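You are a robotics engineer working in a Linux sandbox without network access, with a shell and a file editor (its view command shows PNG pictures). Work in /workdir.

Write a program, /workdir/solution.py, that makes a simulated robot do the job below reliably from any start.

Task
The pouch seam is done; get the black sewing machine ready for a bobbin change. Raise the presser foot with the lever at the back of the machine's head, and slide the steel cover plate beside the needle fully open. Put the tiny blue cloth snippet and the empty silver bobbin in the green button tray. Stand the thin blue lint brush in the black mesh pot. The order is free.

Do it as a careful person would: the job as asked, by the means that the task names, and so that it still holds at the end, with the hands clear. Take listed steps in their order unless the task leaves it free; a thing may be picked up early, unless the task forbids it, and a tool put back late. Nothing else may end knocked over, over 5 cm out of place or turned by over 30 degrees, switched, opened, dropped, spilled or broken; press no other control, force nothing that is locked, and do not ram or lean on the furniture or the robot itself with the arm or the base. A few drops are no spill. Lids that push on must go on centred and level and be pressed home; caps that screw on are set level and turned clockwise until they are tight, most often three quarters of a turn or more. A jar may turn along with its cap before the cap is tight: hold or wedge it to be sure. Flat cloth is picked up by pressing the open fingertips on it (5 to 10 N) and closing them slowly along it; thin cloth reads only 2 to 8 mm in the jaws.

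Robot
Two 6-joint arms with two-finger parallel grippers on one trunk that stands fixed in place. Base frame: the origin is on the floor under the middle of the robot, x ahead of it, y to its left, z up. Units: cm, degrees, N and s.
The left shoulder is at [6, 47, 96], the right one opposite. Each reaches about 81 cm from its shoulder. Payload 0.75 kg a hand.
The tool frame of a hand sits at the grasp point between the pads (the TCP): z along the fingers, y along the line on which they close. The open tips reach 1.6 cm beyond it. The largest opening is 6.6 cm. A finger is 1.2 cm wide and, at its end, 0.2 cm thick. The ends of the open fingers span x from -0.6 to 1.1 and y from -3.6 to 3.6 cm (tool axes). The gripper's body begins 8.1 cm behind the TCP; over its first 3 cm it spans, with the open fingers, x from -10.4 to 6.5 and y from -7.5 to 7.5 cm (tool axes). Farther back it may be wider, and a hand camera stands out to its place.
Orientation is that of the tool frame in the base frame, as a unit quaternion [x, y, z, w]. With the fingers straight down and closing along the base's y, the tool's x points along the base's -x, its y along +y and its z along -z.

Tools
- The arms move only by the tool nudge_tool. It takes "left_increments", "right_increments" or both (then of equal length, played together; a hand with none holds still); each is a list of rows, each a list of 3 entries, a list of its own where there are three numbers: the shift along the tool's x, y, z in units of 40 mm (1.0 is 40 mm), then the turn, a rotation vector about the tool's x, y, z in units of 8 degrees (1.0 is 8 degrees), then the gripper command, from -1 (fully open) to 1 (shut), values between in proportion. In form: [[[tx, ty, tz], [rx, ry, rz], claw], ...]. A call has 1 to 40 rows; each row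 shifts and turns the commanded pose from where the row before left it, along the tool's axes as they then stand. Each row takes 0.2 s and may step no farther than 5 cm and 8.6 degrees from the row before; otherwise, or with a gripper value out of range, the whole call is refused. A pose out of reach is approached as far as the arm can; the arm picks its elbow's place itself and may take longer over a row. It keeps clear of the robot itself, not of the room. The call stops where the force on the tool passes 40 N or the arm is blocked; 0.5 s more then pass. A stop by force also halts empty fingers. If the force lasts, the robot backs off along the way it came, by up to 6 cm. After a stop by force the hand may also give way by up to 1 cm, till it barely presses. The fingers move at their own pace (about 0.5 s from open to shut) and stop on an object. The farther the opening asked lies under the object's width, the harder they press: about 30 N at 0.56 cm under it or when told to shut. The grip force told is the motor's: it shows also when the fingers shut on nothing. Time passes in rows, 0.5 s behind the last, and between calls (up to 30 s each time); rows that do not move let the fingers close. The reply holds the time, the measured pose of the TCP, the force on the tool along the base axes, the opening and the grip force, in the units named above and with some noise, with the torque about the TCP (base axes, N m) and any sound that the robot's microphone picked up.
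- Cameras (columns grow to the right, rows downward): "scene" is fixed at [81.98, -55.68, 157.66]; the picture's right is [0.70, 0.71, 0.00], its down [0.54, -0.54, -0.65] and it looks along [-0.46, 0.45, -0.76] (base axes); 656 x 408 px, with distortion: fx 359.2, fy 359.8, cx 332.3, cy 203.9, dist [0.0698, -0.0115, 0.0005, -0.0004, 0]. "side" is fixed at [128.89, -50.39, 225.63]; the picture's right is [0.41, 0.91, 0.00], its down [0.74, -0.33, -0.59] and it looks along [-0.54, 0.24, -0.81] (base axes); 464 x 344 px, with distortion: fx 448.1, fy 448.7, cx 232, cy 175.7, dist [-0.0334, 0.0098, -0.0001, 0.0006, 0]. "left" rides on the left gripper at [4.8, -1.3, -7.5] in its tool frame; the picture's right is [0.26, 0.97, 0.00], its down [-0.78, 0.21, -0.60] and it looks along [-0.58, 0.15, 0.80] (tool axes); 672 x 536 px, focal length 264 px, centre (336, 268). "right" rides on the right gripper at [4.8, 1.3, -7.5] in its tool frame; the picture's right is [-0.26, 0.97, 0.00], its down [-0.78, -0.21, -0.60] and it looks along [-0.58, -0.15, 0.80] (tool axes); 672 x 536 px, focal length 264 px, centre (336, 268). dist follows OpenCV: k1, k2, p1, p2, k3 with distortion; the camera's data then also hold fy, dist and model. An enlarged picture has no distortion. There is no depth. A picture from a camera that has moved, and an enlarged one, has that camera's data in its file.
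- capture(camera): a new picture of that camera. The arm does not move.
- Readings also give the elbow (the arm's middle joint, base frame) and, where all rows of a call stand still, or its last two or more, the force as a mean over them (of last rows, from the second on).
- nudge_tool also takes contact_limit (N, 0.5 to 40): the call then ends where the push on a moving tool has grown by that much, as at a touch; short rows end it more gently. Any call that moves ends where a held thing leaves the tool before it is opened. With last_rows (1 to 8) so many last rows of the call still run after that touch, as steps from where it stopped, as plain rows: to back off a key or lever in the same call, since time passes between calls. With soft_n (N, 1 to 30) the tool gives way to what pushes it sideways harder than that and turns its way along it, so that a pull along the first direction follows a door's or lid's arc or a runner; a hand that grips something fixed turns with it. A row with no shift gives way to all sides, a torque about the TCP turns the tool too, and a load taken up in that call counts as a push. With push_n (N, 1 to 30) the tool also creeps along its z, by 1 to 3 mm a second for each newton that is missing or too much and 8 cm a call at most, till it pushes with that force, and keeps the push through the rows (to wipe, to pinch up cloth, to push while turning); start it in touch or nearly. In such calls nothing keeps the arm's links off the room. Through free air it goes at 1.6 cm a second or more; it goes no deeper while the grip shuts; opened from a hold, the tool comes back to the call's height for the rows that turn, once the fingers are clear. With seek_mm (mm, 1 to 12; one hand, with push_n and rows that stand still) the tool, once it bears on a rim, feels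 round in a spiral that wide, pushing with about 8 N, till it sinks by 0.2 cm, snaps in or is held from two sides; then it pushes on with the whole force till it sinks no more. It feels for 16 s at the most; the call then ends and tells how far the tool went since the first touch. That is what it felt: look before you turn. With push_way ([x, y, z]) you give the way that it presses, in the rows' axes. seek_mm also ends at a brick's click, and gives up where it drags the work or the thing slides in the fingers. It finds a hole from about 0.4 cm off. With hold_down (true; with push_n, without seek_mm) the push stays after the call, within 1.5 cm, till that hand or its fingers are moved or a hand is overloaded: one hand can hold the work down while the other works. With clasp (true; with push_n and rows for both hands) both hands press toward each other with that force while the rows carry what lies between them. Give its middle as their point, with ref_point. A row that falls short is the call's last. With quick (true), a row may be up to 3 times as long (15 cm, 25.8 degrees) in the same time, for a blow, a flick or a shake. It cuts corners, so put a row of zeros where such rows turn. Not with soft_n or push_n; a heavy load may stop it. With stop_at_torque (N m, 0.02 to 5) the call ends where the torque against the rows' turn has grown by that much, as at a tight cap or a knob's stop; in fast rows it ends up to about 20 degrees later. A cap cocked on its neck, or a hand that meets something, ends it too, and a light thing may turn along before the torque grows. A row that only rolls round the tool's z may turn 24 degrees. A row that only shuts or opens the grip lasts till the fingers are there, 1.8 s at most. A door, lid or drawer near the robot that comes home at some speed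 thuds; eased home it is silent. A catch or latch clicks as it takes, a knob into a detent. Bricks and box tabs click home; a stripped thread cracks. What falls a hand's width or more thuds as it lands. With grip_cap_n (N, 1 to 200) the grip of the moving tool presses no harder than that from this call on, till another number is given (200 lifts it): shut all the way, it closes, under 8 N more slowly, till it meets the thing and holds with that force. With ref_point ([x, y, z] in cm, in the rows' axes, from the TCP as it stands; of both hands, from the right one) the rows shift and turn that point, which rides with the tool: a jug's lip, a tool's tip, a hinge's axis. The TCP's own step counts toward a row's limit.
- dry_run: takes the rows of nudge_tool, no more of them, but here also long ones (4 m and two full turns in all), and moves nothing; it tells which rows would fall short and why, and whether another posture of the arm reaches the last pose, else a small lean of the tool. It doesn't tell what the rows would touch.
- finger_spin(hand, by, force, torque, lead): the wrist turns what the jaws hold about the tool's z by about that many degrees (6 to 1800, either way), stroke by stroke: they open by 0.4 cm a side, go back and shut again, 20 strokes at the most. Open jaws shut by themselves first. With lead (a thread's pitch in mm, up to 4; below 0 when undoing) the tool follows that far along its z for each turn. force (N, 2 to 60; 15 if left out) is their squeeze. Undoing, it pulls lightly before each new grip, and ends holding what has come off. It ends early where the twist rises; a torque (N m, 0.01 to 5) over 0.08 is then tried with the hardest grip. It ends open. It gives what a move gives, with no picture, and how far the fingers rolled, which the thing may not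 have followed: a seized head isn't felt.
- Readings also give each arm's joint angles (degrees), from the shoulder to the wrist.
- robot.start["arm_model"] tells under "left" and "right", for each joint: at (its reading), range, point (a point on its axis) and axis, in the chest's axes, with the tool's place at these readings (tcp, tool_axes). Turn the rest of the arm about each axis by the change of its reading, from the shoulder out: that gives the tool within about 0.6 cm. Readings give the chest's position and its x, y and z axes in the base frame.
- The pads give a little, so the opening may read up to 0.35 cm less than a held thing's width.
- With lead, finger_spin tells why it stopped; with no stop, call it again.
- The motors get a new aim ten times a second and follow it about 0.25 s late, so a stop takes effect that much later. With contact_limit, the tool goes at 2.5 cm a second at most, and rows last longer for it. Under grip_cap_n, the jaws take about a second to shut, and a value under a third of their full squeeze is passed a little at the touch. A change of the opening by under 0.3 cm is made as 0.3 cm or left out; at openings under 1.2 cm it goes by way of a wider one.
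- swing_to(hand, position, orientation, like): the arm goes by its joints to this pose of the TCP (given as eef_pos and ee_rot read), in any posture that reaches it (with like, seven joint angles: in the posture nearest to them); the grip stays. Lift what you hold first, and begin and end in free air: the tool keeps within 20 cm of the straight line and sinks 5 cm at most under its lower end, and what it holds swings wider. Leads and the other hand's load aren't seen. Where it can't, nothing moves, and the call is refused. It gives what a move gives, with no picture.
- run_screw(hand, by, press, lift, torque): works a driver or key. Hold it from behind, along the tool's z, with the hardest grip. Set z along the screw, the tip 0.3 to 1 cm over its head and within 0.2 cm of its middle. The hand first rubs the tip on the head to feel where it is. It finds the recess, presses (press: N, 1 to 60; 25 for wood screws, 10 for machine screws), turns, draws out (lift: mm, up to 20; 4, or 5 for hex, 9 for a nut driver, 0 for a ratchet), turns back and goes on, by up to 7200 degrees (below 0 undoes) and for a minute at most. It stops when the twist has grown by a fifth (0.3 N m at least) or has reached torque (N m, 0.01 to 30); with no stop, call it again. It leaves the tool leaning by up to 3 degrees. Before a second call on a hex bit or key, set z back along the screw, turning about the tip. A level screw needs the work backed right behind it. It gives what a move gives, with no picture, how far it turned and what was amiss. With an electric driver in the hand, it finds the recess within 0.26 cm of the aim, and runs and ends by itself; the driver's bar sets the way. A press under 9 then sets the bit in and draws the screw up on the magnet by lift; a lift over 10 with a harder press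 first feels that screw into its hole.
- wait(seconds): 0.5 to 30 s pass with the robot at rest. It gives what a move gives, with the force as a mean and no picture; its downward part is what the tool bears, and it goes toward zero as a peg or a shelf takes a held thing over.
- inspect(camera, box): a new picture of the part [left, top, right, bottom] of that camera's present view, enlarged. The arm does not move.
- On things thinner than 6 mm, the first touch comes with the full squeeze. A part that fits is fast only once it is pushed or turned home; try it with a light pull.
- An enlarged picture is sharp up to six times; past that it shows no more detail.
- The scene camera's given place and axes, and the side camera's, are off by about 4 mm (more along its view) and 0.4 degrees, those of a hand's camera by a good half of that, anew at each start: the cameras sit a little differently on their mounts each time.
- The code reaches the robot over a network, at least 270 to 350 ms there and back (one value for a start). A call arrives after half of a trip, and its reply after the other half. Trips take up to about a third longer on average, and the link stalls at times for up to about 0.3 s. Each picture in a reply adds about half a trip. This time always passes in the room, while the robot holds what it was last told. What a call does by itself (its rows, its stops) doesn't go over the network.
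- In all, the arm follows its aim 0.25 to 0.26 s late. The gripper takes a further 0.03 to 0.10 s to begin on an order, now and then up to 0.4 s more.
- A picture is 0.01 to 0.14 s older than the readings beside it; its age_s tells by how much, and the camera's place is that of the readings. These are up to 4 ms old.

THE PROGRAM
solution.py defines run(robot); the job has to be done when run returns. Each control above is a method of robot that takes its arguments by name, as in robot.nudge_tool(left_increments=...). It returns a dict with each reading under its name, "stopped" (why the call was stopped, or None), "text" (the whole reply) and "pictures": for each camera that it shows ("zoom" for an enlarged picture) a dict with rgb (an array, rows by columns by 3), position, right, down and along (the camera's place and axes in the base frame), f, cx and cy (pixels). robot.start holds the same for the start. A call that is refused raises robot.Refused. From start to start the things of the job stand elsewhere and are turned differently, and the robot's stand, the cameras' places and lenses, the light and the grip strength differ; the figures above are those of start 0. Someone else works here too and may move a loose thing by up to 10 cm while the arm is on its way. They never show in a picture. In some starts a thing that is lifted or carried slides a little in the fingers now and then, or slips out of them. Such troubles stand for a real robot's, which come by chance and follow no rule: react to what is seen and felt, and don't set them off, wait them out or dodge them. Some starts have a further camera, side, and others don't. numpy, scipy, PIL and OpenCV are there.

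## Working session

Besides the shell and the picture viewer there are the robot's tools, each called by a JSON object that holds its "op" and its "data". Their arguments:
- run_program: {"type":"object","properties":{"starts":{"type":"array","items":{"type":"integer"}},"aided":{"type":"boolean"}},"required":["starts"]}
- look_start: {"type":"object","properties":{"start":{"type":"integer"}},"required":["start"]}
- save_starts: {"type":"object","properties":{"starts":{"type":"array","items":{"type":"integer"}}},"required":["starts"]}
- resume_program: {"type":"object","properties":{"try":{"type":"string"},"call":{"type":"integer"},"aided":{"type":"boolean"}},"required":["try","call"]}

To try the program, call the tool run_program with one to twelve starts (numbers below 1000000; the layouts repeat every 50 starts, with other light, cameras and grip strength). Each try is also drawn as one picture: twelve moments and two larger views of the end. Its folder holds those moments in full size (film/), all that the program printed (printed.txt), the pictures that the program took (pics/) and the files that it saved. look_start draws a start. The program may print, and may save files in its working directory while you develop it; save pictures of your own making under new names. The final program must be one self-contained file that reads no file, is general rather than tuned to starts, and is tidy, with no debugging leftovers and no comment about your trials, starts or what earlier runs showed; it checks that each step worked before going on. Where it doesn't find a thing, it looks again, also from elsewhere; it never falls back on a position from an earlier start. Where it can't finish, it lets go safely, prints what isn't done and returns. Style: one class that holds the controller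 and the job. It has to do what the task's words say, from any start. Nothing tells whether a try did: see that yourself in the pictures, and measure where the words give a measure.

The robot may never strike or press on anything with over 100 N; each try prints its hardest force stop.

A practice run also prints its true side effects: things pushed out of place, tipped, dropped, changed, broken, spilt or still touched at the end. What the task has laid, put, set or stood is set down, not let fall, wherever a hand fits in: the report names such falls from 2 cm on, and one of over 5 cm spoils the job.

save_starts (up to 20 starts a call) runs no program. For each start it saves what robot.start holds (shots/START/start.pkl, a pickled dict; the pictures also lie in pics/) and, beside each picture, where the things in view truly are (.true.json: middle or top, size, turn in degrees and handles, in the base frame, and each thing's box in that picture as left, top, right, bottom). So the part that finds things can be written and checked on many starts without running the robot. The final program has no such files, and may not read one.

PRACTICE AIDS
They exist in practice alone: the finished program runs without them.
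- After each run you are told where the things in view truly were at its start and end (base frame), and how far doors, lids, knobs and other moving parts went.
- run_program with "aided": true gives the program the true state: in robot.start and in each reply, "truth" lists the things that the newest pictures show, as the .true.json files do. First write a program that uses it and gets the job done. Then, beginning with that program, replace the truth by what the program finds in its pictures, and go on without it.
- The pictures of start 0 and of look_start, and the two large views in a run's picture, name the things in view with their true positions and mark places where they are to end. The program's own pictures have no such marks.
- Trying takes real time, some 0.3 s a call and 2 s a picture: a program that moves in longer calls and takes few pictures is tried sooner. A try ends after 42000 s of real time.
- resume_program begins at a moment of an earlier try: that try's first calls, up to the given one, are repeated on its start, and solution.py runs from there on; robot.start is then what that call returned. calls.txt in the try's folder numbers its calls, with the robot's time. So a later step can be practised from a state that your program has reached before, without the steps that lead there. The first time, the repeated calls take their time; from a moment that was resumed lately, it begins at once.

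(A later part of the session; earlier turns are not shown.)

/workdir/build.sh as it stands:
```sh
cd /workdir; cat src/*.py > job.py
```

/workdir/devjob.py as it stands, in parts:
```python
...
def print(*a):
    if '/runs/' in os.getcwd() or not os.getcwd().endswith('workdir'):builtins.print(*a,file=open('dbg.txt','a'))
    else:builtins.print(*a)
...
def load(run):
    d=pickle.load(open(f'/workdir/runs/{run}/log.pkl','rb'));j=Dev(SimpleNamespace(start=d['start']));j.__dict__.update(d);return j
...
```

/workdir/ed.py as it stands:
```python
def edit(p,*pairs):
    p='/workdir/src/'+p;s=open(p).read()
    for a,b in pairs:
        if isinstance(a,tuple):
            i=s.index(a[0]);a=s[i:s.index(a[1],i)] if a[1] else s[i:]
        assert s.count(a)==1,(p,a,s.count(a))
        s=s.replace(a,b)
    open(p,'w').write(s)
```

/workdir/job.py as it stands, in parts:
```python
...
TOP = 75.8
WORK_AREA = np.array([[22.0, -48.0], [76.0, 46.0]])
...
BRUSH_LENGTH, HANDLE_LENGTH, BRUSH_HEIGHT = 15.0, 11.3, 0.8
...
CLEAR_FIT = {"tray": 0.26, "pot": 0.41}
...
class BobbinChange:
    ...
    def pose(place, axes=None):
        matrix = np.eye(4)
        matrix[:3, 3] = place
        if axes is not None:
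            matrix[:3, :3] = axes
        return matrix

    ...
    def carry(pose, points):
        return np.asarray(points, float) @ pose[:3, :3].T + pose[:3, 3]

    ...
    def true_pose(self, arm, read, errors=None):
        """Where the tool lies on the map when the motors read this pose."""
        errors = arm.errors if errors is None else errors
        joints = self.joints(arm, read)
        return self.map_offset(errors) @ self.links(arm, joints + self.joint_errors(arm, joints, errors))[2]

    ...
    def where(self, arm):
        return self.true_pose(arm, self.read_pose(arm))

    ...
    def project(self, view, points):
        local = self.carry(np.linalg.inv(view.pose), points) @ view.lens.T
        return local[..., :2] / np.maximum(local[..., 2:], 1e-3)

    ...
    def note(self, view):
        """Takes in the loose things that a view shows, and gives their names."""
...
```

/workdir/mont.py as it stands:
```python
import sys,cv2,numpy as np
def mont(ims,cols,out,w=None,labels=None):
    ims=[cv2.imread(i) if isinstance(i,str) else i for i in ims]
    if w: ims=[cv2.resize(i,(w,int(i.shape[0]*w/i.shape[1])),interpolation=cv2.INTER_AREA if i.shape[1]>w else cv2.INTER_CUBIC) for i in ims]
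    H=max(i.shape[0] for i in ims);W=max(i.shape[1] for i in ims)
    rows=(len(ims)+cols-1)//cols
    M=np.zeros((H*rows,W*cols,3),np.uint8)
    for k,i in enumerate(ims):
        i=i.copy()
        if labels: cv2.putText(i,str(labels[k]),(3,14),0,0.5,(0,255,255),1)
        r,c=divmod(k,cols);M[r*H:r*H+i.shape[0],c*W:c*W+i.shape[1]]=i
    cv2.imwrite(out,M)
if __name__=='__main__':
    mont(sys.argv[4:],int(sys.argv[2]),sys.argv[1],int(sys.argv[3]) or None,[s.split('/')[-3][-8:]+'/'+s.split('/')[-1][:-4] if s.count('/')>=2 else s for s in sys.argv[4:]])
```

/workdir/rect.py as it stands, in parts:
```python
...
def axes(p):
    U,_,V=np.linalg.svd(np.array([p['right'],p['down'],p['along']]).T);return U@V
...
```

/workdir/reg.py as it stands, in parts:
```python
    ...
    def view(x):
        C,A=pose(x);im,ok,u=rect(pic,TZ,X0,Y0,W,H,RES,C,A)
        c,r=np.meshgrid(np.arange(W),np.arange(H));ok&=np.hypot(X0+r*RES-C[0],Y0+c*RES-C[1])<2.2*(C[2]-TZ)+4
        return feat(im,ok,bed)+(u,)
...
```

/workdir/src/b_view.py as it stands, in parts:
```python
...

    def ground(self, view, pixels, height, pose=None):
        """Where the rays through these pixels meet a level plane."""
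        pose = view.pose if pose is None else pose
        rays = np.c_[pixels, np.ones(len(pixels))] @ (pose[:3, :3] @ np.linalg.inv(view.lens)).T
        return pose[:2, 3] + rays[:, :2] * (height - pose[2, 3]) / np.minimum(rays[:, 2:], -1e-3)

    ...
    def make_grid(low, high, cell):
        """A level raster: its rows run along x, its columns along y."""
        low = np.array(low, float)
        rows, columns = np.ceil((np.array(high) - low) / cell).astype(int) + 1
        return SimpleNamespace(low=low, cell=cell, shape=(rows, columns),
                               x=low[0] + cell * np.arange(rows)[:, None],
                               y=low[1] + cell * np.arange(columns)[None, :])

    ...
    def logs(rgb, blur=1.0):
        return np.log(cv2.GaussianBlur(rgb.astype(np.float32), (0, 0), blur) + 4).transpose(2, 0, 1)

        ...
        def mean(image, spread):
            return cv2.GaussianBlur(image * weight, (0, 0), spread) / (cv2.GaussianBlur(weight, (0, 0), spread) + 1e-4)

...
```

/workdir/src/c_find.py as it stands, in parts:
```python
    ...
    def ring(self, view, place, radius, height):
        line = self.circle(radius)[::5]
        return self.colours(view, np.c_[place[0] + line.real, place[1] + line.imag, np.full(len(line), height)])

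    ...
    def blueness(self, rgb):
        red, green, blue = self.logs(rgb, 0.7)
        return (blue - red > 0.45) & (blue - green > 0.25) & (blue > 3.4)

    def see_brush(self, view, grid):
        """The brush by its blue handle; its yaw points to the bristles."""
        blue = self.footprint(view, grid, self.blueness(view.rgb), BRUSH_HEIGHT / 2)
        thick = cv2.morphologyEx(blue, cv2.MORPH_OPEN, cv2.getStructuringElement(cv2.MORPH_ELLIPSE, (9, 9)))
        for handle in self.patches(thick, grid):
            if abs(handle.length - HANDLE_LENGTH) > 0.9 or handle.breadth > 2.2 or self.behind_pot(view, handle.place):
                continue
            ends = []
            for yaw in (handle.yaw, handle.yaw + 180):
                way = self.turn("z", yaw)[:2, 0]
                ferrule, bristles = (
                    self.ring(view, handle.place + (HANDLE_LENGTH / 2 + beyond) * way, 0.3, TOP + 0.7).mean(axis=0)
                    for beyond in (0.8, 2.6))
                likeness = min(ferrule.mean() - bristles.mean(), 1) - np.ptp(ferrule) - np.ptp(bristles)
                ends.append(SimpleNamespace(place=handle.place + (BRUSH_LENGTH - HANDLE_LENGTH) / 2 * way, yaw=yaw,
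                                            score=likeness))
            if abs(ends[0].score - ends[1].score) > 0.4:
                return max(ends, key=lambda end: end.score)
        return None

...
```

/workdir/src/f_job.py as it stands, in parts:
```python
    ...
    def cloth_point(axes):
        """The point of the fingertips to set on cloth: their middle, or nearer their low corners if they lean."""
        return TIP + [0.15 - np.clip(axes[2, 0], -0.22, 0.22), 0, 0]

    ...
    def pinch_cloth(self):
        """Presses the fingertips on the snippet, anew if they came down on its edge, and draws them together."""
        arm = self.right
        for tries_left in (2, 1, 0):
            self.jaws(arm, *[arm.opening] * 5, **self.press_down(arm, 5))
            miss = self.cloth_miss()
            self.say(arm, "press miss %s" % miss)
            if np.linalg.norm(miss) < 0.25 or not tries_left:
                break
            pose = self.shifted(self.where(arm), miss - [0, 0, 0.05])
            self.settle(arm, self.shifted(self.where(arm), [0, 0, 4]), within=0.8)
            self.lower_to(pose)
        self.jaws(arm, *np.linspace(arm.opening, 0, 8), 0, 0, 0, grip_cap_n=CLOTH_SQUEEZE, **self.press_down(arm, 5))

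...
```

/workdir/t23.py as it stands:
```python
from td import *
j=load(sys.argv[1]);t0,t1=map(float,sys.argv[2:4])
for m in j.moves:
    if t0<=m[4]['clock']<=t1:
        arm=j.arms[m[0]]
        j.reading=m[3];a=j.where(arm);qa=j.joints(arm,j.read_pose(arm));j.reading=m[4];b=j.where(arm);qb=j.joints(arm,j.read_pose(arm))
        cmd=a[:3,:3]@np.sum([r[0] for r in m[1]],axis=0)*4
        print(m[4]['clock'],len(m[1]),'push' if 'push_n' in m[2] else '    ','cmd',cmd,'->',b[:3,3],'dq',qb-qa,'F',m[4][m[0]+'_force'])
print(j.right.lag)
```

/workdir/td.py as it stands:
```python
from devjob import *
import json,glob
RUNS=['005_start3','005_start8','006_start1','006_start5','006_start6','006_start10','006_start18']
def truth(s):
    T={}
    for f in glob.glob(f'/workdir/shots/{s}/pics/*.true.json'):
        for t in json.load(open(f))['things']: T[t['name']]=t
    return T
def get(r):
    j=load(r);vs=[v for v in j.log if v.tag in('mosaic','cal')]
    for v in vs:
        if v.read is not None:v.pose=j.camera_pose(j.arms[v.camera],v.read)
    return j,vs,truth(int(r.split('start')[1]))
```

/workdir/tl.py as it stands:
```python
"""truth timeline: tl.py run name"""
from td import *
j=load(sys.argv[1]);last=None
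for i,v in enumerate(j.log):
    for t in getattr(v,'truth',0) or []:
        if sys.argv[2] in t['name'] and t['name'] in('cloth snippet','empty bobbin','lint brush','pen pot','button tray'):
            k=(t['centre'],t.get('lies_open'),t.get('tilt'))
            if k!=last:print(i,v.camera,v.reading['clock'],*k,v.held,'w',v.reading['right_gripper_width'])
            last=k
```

View /workdir/v/a.png

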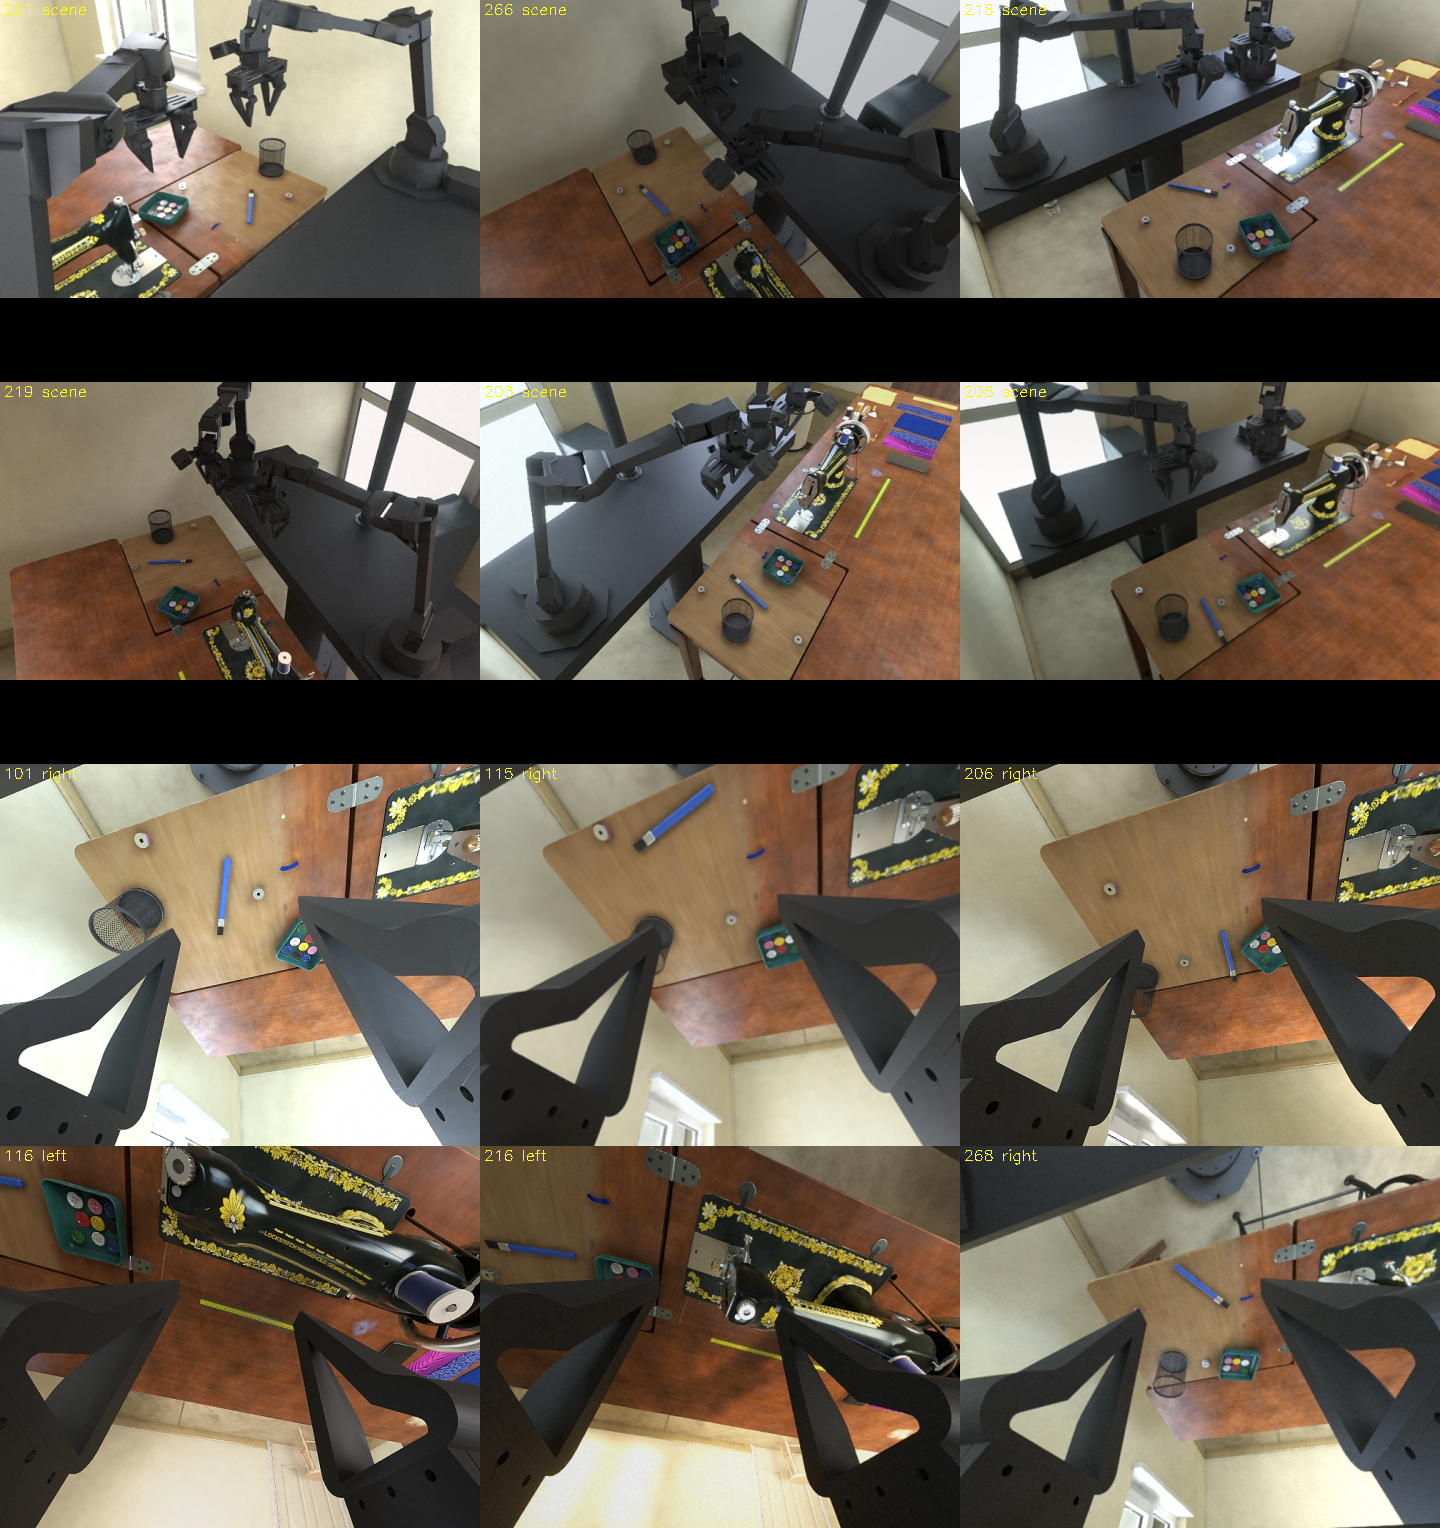

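```bash
cd /workdir; cat > t26.py <<'EOF'
"""pictures at touch-down on the snippet"""
from td import *
from mont import mont
ims=[];lab=[]
for r in sys.argv[1:]:
    j=load(r)
    for v in j.log:
        if v.camera=='right' and 1.9<v.reading['right_gripper_width']<2.4 and v.held is None:
            P=j.true_pose(j.right,v.read)
            if j.carry(P,TIP)[2]>77:continue
            u=j.project(v,j.carry(P,TIP)).astype(int)
            im=np.ascontiguousarray(v.rgb[u[1]-55:u[1]+45,u[0]-65:u[0]+65,::-1])
            w=[m[4]['right_gripper_width'] for m in j.moves if m[0]=='right' and m[4]['clock']>v.reading['clock']][0]
            ims.append(im);lab.append('%s t%.0f %.2f w%.2f'%(r[9:],v.reading['clock'],P[2,0],w))
mont(ims,5,'v/a.png',300,lab)
EOF
python t26.py 026_start53 026_start64 026_start66 026_start110 026_start50; python tl.py 026_start53 snippet | head -14;  python tl.py 026_start64 snippet | head -12; grep -A8 "grip bobbin" runs/026_start51/dbg.txt | head -12 | cut -c1-130
```

```text
0 scene 11.9 [37.2, 2.1, 76.0] 1.0 None None w 6.6
20 right 241.6 [37.4, 2.5, 75.9] 1.0 None None w 2.15
21 right 273.0 [37.5, 2.4, 76.1] 1.0 None None w 6.6
25 right 293.2 [37.6, 2.7, 75.9] 1.0 None None w 2.21
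26 right 306.0 [37.5, 2.5, 76.0] 1.0 None None w 2.24
27 right 326.2 [37.4, 2.1, 76.1] 0.97 None None w 6.57
31 right 346.7 [37.7, 2.3, 76.0] 0.99 None None w 2.24
32 scene 364.7 [44.4, 1.3, 80.9] 0.74 None snippet w 0.17
33 right 364.7 [44.4, 1.3, 81.0] 0.68 None snippet w 0.17
34 scene 368.6 [44.6, 1.2, 77.0] 0.77 None snippet w 0.17
35 right 368.6 [44.6, 1.2, 77.0] 0.74 None snippet w 0.17
36 right 380.6 [43.8, 1.4, 76.5] 0.99 None None w 6.57
45 right 422.2 [43.8, 1.5, 76.6] 0.95 None None w 6.6
0 scene 11.3 [37.2, -2.8, 76.0] 1.0 None None w 6.6
21 right 305.2 [37.4, -2.2, 75.9] 1.0 None None w 2.22
22 right 332.8 [37.5, -2.9, 76.1] 0.92 None None w 6.6
26 right 354.4 [37.3, -2.7, 76.3] 1.0 None None w 2.2
27 right 369.4 [37.1, -2.9, 76.1] 0.92 None None w 2.2
28 right 376.4 [37.3, -2.6, 76.1] 0.9 None None w 2.18
29 scene 393.0 [45.0, 0.7, 81.0] 0.59 None snippet w 0.15
30 right 393.0 [45.0, 0.8, 81.0] 0.61 None snippet w 0.15
31 scene 396.8 [45.2, 0.8, 77.4] 0.68 None snippet w 0.15
32 right 396.8 [45.2, 0.8, 77.3] 0.65 None snippet w 0.15
33 right 410.2 [45.3, 0.9, 76.9] 0.77 None None w 6.6
grip bobbin [-0.64  0.   -0.77] 0.61 2.33 [40.5 -9.1]
grip bobbin [-0.64  0.   -0.77] 0.61 2.33 [40.5 -9.1]
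grip bobbin [-0.64  0.   -0.77] 0.61 1.49 [40.5 -9.1]
at [40.97 -9.57 77.79] t 351.8 p [40.88 -9.58 77.74] F [0.2, 0.2, -1.1] w 3.38 0.0 q [  33.   47.   82.   46.   62. -116.] 
shut t 353.0 p [40.95 -9.59 77.72] F [8.2, 5.9, -0.3] w 1.91 33.2 q [  33.   47.   82.   46.   62. -116.] 
lifted t 355.1 p [40.63 -9.79 80.46] F [8.3, 6.3, -7.9] w 1.91 33.5 q [  33.   44.   83.   45.   64. -113.] 
spot tray 3.55 1.39 [53.9  -1.81]
over True False t 360.3 p [54.24  0.03 82.72] F [-17.5, -14.8, 4.3] w 1.91 33.3 q [ 40.  54.  58.  26.  37. -43.] 
down t 364.2 p [54.27  0.16 78.84] F [-16.4, -14.4, 5.6] w 1.91 32.8 q [ 40.  58.  57.  29.  34. -46.] 
excess [-0.06 -0.25  0.77  0.97 -0.56 -1.25]
eased t 367.6 p [54.47  0.3  78.99] F [-18.5, -14.9, 4.0] w 1.91 33.0 q [ 40.  58.  56.  28.  34. -46.] 
```

View /workdir/v/a.png

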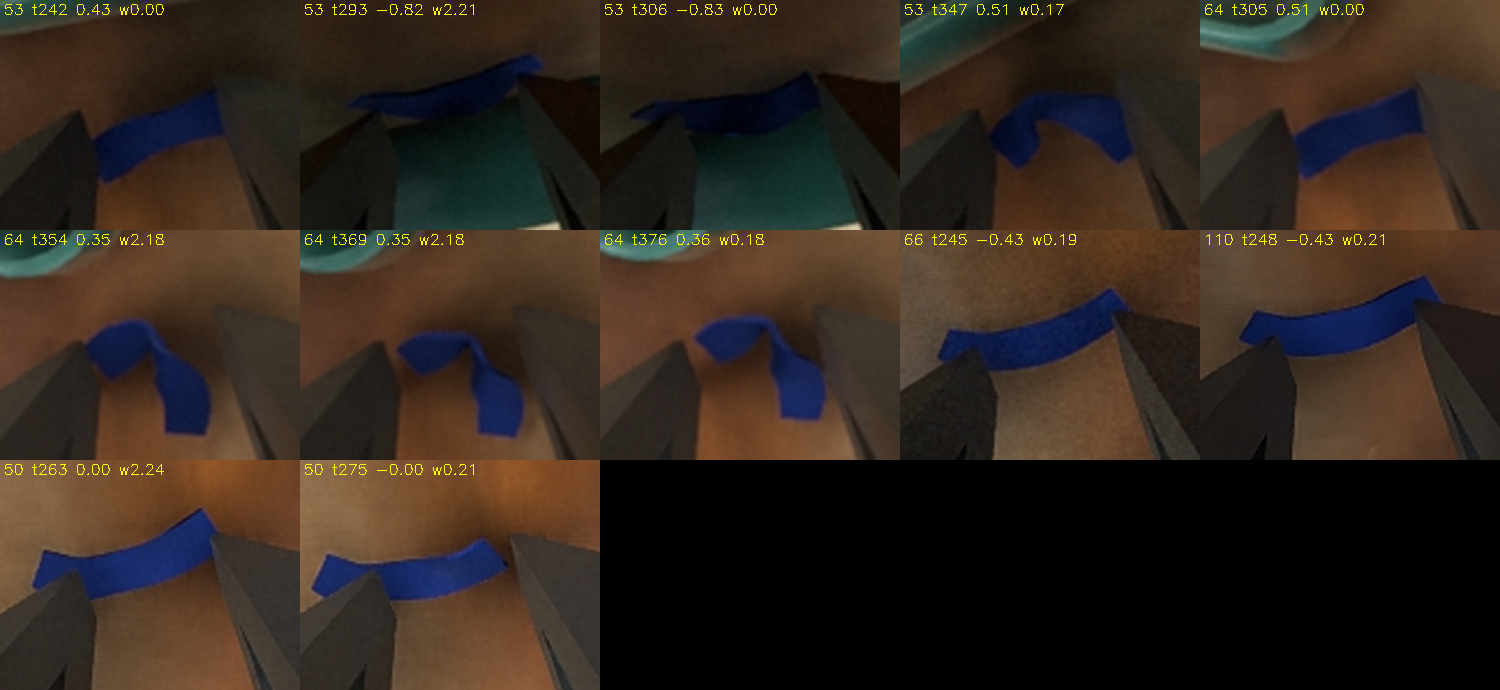

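```bash
cd /workdir; cat > t27.py <<'EOF'
"""replay detections: t27 run t0 t1"""
from td import *
j=load(sys.argv[1]);t0,t1=map(float,sys.argv[2:4])
j.things={'machine':j.things['machine']};j.pot_filled=False;tb=j.tray_before;j.tray_before={}
for i,v in enumerate(j.log):
    t=v.reading['clock']
    if (v.tag!='mosaic' and t<110) or t>t1:continue
    j.held=v.held and SimpleNamespace(name=v.held)
    old={k:x.place for k,x in j.things.items()}
    seen=j.note(v)
    if t>=t0:print(i,v.camera,t,sorted(seen),{k:(old.get(k),x.place,round(float(getattr(x,'score',0)),2)) for k,x in j.things.items() if k not in old or np.linalg.norm(x.place-old[k])>0.5},[k for k in old if k not in j.things])
EOF
python t27.py 026_start51 280 355; grep -B1 -A3 "spot pot" runs/026_start53/dbg.txt | cut -c1-130
```

```text
25 right 282.5 ['tray'] {} []
26 right 285.6 ['tray'] {} []
27 right 291.4 ['bobbin', 'tray'] {} []
28 scene 299.4 ['brush', 'pot', 'tray', 'wound bobbin'] {} []
29 right 299.4 ['bobbin', 'brush', 'tray'] {'brush': (array([ 40.28, -15.68]), array([ 36.59, -13.99]), 0.68)} []
30 right 307.9 ['tray'] {} []
31 right 313.6 ['bobbin', 'tray'] {} []
32 scene 322.4 ['brush', 'pot', 'tray', 'wound bobbin'] {'brush': (array([ 36.59, -13.99]), array([ 40.03, -15.68]), 0.74)} []
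33 right 322.4 ['bobbin', 'tray'] {} []
34 right 331.2 ['tray'] {} []
35 right 335.9 ['bobbin', 'tray'] {} []
36 scene 344.1 ['pot', 'tray', 'wound bobbin'] {} []
37 right 344.1 ['bobbin', 'tray'] {} []
lifted t 450.5 p [ 35.3  -10.66  80.72] F [2.3, 3.4, -8.5] w 1.19 28.1 q [ 60.  33.  96. -29.  49.  89.] 
spot pot 0.13 1.98 [ 42.9 -22.9]
over True False t 460.6 p [ 43.78 -24.18 100.4 ] F [5.0, 1.0, 5.1] w 1.19 27.9 q [ 10.  33.  78.  58. 106.  62.] 
spot pot 0.13 1.98 [ 42.9 -22.9]
over True False t 472.2 p [ 43.76 -24.12 100.38] F [-3.8, 1.0, -8.5] w 1.19 28.4 q [ 10.  33.  78.  58. 106.  62.] 
down t 478.5 p [ 43.72 -24.18  88.48] F [-18.1, -3.0, 3.9] w 1.19 28.0 q [10. 45. 82. 55. 98. 48.] 
excess [ 0.1   0.55 -0.3   0.13  0.37 -0.  ]
```

```bash
cd /workdir; python t27.py 026_start53 455 480; python t23.py 026_start53 460 473; python - <<'EOF'
from td import *
from mont import mont
j=load('026_start51');a=j.log[29].rgb[...,::-1];b=j.log[36].rgb[...,::-1]
k=load('026_start53');c=[v.rgb[...,::-1] for v in k.log if 461<v.reading['clock']<470]
mont([np.ascontiguousarray(x) for x in [a,b]+c],2,'v/a.png',560)
EOF
```

```text
50 scene 460.6 ['pot', 'tray'] {} []
51 right 460.6 ['pot', 'tray'] {'tray': (array([44.23,  0.91]), array([44.41,  3.35]), 0.37)} []
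52 scene 465.8 ['pot', 'tray'] {'tray': (array([44.41,  3.35]), array([44.22,  1.09]), 0.42)} []
53 right 465.8 ['tray'] {} []
54 scene 472.2 ['pot', 'tray'] {} []
55 right 472.2 ['pot', 'tray'] {'tray': (array([44.46,  0.84]), array([44.48,  3.24]), 0.34)} []
56 scene 478.5 ['pot', 'tray'] {'tray': (array([44.48,  3.24]), array([44.22,  1.09]), 0.42)} []
57 right 478.5 ['tray'] {} []
460.6 1      cmd [ 0.13  0.06 -1.55] -> [ 43.78 -24.17 100.4 ] dq [-0.11  1.06  1.13 -0.46 -0.97 -2.08] F [5.0, 1.0, 5.1]
465.8 12      cmd [ -0.18   0.79 -11.6 ] -> [ 43.84 -24.25  88.64] dq [ -0.08  11.09   4.25  -3.04  -8.14 -13.41] F [3.7, -0.7, 5.2]
471.0 12      cmd [ 0.27 -0.38 13.38] -> [ 43.57 -24.16  99.99] dq [  0.26 -11.03  -3.75   2.44   7.95  13.44] F [-2.7, 0.0, -8.3]
472.2 1      cmd [ 0.3  -0.17  0.33] -> [ 43.76 -24.11 100.38] dq [ 0.01 -0.16 -0.73  0.05  0.05  0.06] F [-3.8, 1.0, -8.5]
[0.06 1.11 0.43 0.14 0.37 0.09]
```

View /workdir/v/a.png

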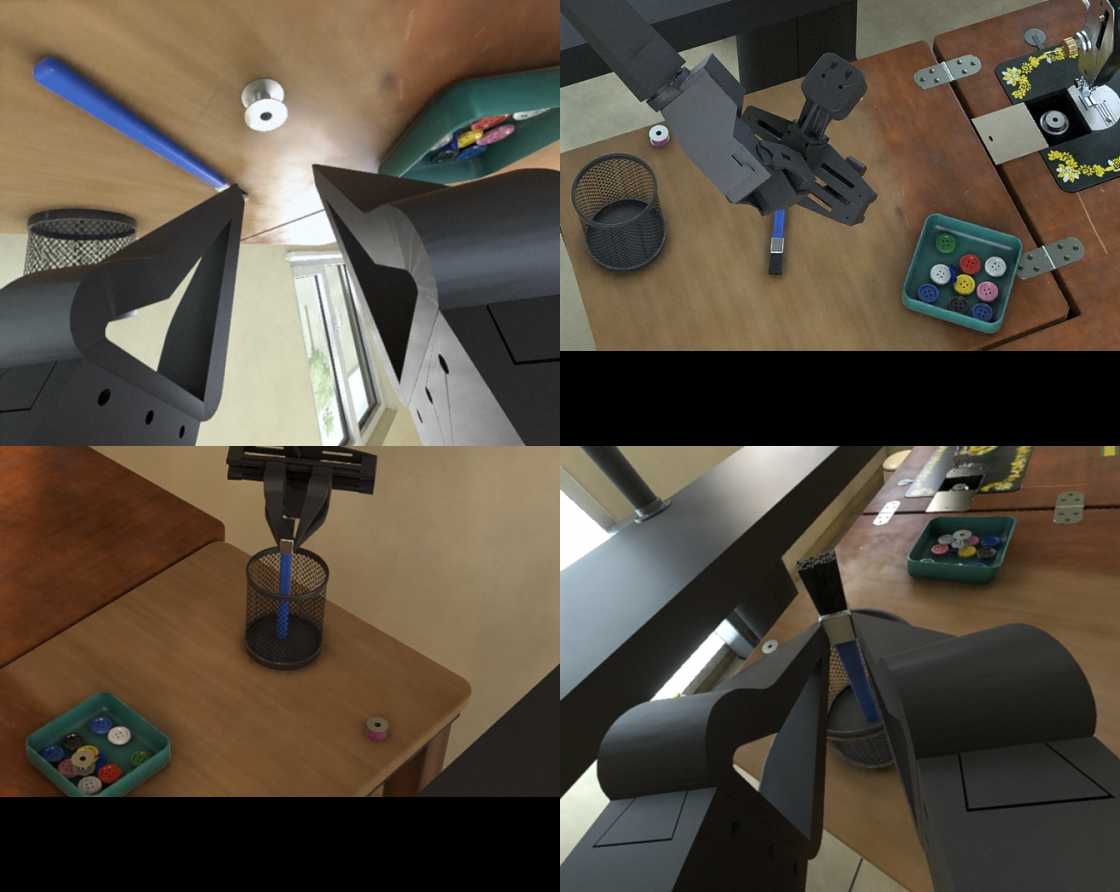

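```bash
cd /workdir; cat > /tmp/e4.py <<'EOF'
import sys;sys.path.insert(0,'/workdir')
from ed import edit
edit('c_find.py',
('''        red, green, blue = self.logs(rgb, 0.7)
        return (blue - red > 0.45) & (blue - green > 0.25) & (blue > 3.4)
''','''        """Where a picture is blue; less of it shows where the blue is overexposed."""
        red, green, blue = self.logs(rgb, 0.7)
        clipped = np.clip(2 * (blue - 5.46), 0, 0.16)
        return (blue - red > 0.45 - clipped) & (blue - green > 0.25 - clipped) & (blue > 3.4)
'''),
('''                ferrule, bristles = (
                    self.ring(view, handle.place + (HANDLE_LENGTH / 2 + beyond) * way, 0.3, TOP + 0.7).mean(axis=0)
                    for beyond in (0.8, 2.6))
                likeness = min(ferrule.mean() - bristles.mean(), 1) - np.ptp(ferrule) - np.ptp(bristles)
''','''                places = [handle.place + (HANDLE_LENGTH / 2 + beyond) * way for beyond in (0.8, 2.6, 3.1)]
                ferrule, bristles = (self.ring(view, place, 0.3, TOP + 0.7).mean(axis=0) for place in places[:2])
                likeness = min(ferrule.mean() - bristles.mean(), 1) - np.ptp(ferrule) - np.ptp(bristles)
                if not self.shows(view, [*places[2], TOP + 0.7]):
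                    likeness = -0.4
'''))
edit('b_view.py',
('''    def ground(self, view, pixels''','''    def shows(self, view, point):
        pixel = self.project(view, point)
        return bool((pixel > 0).all() and (pixel < view.rgb.shape[1::-1]).all())

    def ground(self, view, pixels'''))
edit('f_job.py',('TIP + [0.15 - np.clip(axes[2, 0], -0.22, 0.22), 0, 0]','TIP - [np.clip(2 * axes[2, 0], -0.5, 0.5), 0, 0]'),
('if np.linalg.norm(miss) < 0.25 or not tries_left:','if np.linalg.norm(miss) < max(0.22, 0.55 - abs(self.where(arm)[2, 0])) or not tries_left:'))
EOF
python /tmp/e4.py; sh build.sh; grep -n "def logs" -A4 src/b_view.py; cat > t28.py <<'EOF'
"""detector statistics on logged views against truth -> v/det.pkl"""
from td import *
import os
from multiprocessing import Pool
NAMES={'tray':'button tray','pot':'pen pot','brush':'lint brush','snippet':'cloth snippet','bobbin':'empty bobbin'}
def one(r):
    j=load(r);out=[]
    m=[t for v in j.log for t in getattr(v,'truth',0) or [] if t['name']=='presser foot']
    if not m:return out
    off=j.things['machine'].place-(np.array(m[0]['centre'][:2])+[1.6,-4.4])
    j.pot_filled=False;j.things={'machine':j.things['machine']}
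    g=j.make_grid(WORK_AREA[0],[WORK_AREA[1,0],j.things['machine'].place[1]+9],0.1)
    T={}
    for i,v in enumerate(j.log):
        for t in getattr(v,'truth',0) or []:T[t['name']]=t
        if 0<i<15:continue
        now={t['name'] for t in getattr(v,'truth',0) or []}
        for n in ('tray','pot','brush','snippet'):
            if NAMES[n] not in T or (n in('brush','snippet') and (v.held or T['lint brush']['centre'][2]>77)):continue
            c=np.array(T[NAMES[n]]['centre']);c[:2]+=off
            d=getattr(j,'see_'+n)(v,g)
            if d is not None and n in('tray','brush'):j.things[n]=d
            way=v.pose[:3,3]-c
            out.append(dict(run=r,i=i,cam=v.camera,name=n,vis=NAMES[n] in now and j.shows(v,c),dist=np.linalg.norm(way),elev=np.degrees(np.arcsin(way[2]/np.linalg.norm(way))),
                err=None if d is None else np.linalg.norm(d.place-c[:2]),score=getattr(d,'score',0),z=c[2]))
    return out
if __name__=='__main__':
    rs=[r for r in sorted(os.listdir('runs')) if r[:3] in sys.argv[1:] and os.path.exists(f'runs/{r}/log.pkl')]
    with Pool(4) as p:R=sum(p.map(one,rs),[])
    pickle.dump(R,open('v/det.pkl','wb'))
    for n in('tray','pot','brush','snippet'):
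        for cam in('scene','right'):
            X=[x for x in R if x['name']==n and x['cam']==cam]
            F=[x for x in X if x['err'] is not None]
            bad=[x for x in F if x['err']>1.3 and x['score']>CLEAR_FIT.get(n,-9)]
            print(n,cam,'views',len(X),'visible',sum(x['vis'] for x in X),'found',len(F),'bad',[(x['run'][:3]+x['run'][9:],x['i'],round(float(x['err']),1),round(float(x['score']),2),int(x['dist']),int(x['elev'])) for x in bad][:14])
EOF
nproc; time python t28.py 016 020 026
```

```text
99:    def logs(rgb, blur=1.0):
100-        return np.log(cv2.GaussianBlur(rgb.astype(np.float32), (0, 0), blur) + 4).transpose(2, 0, 1)
101-
102-    def woodiness(self, rgb):
103-        red, green, blue = self.logs(rgb)
2
tray scene views 333 visible 283 found 293 bad []
tray right views 569 visible 491 found 479 bad [('02653', 51, 2.2, 0.37, 41, 45), ('02653', 55, 2.0, 0.34, 42, 45)]
pot scene views 333 visible 251 found 226 bad []
pot right views 569 visible 211 found 117 bad [('02658', 40, 1.4, 0.46, 28, 37)]
brush scene views 135 visible 133 found 90 bad []
brush right views 393 visible 183 found 99 bad []
snippet scene views 135 visible 127 found 58 bad []
snippet right views 393 visible 334 found 89 bad [('02658', 39, 15.2, 0.0, 42, 39)]
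real	3m31.375s
user	6m39.518s
sys	0m2.464s
```

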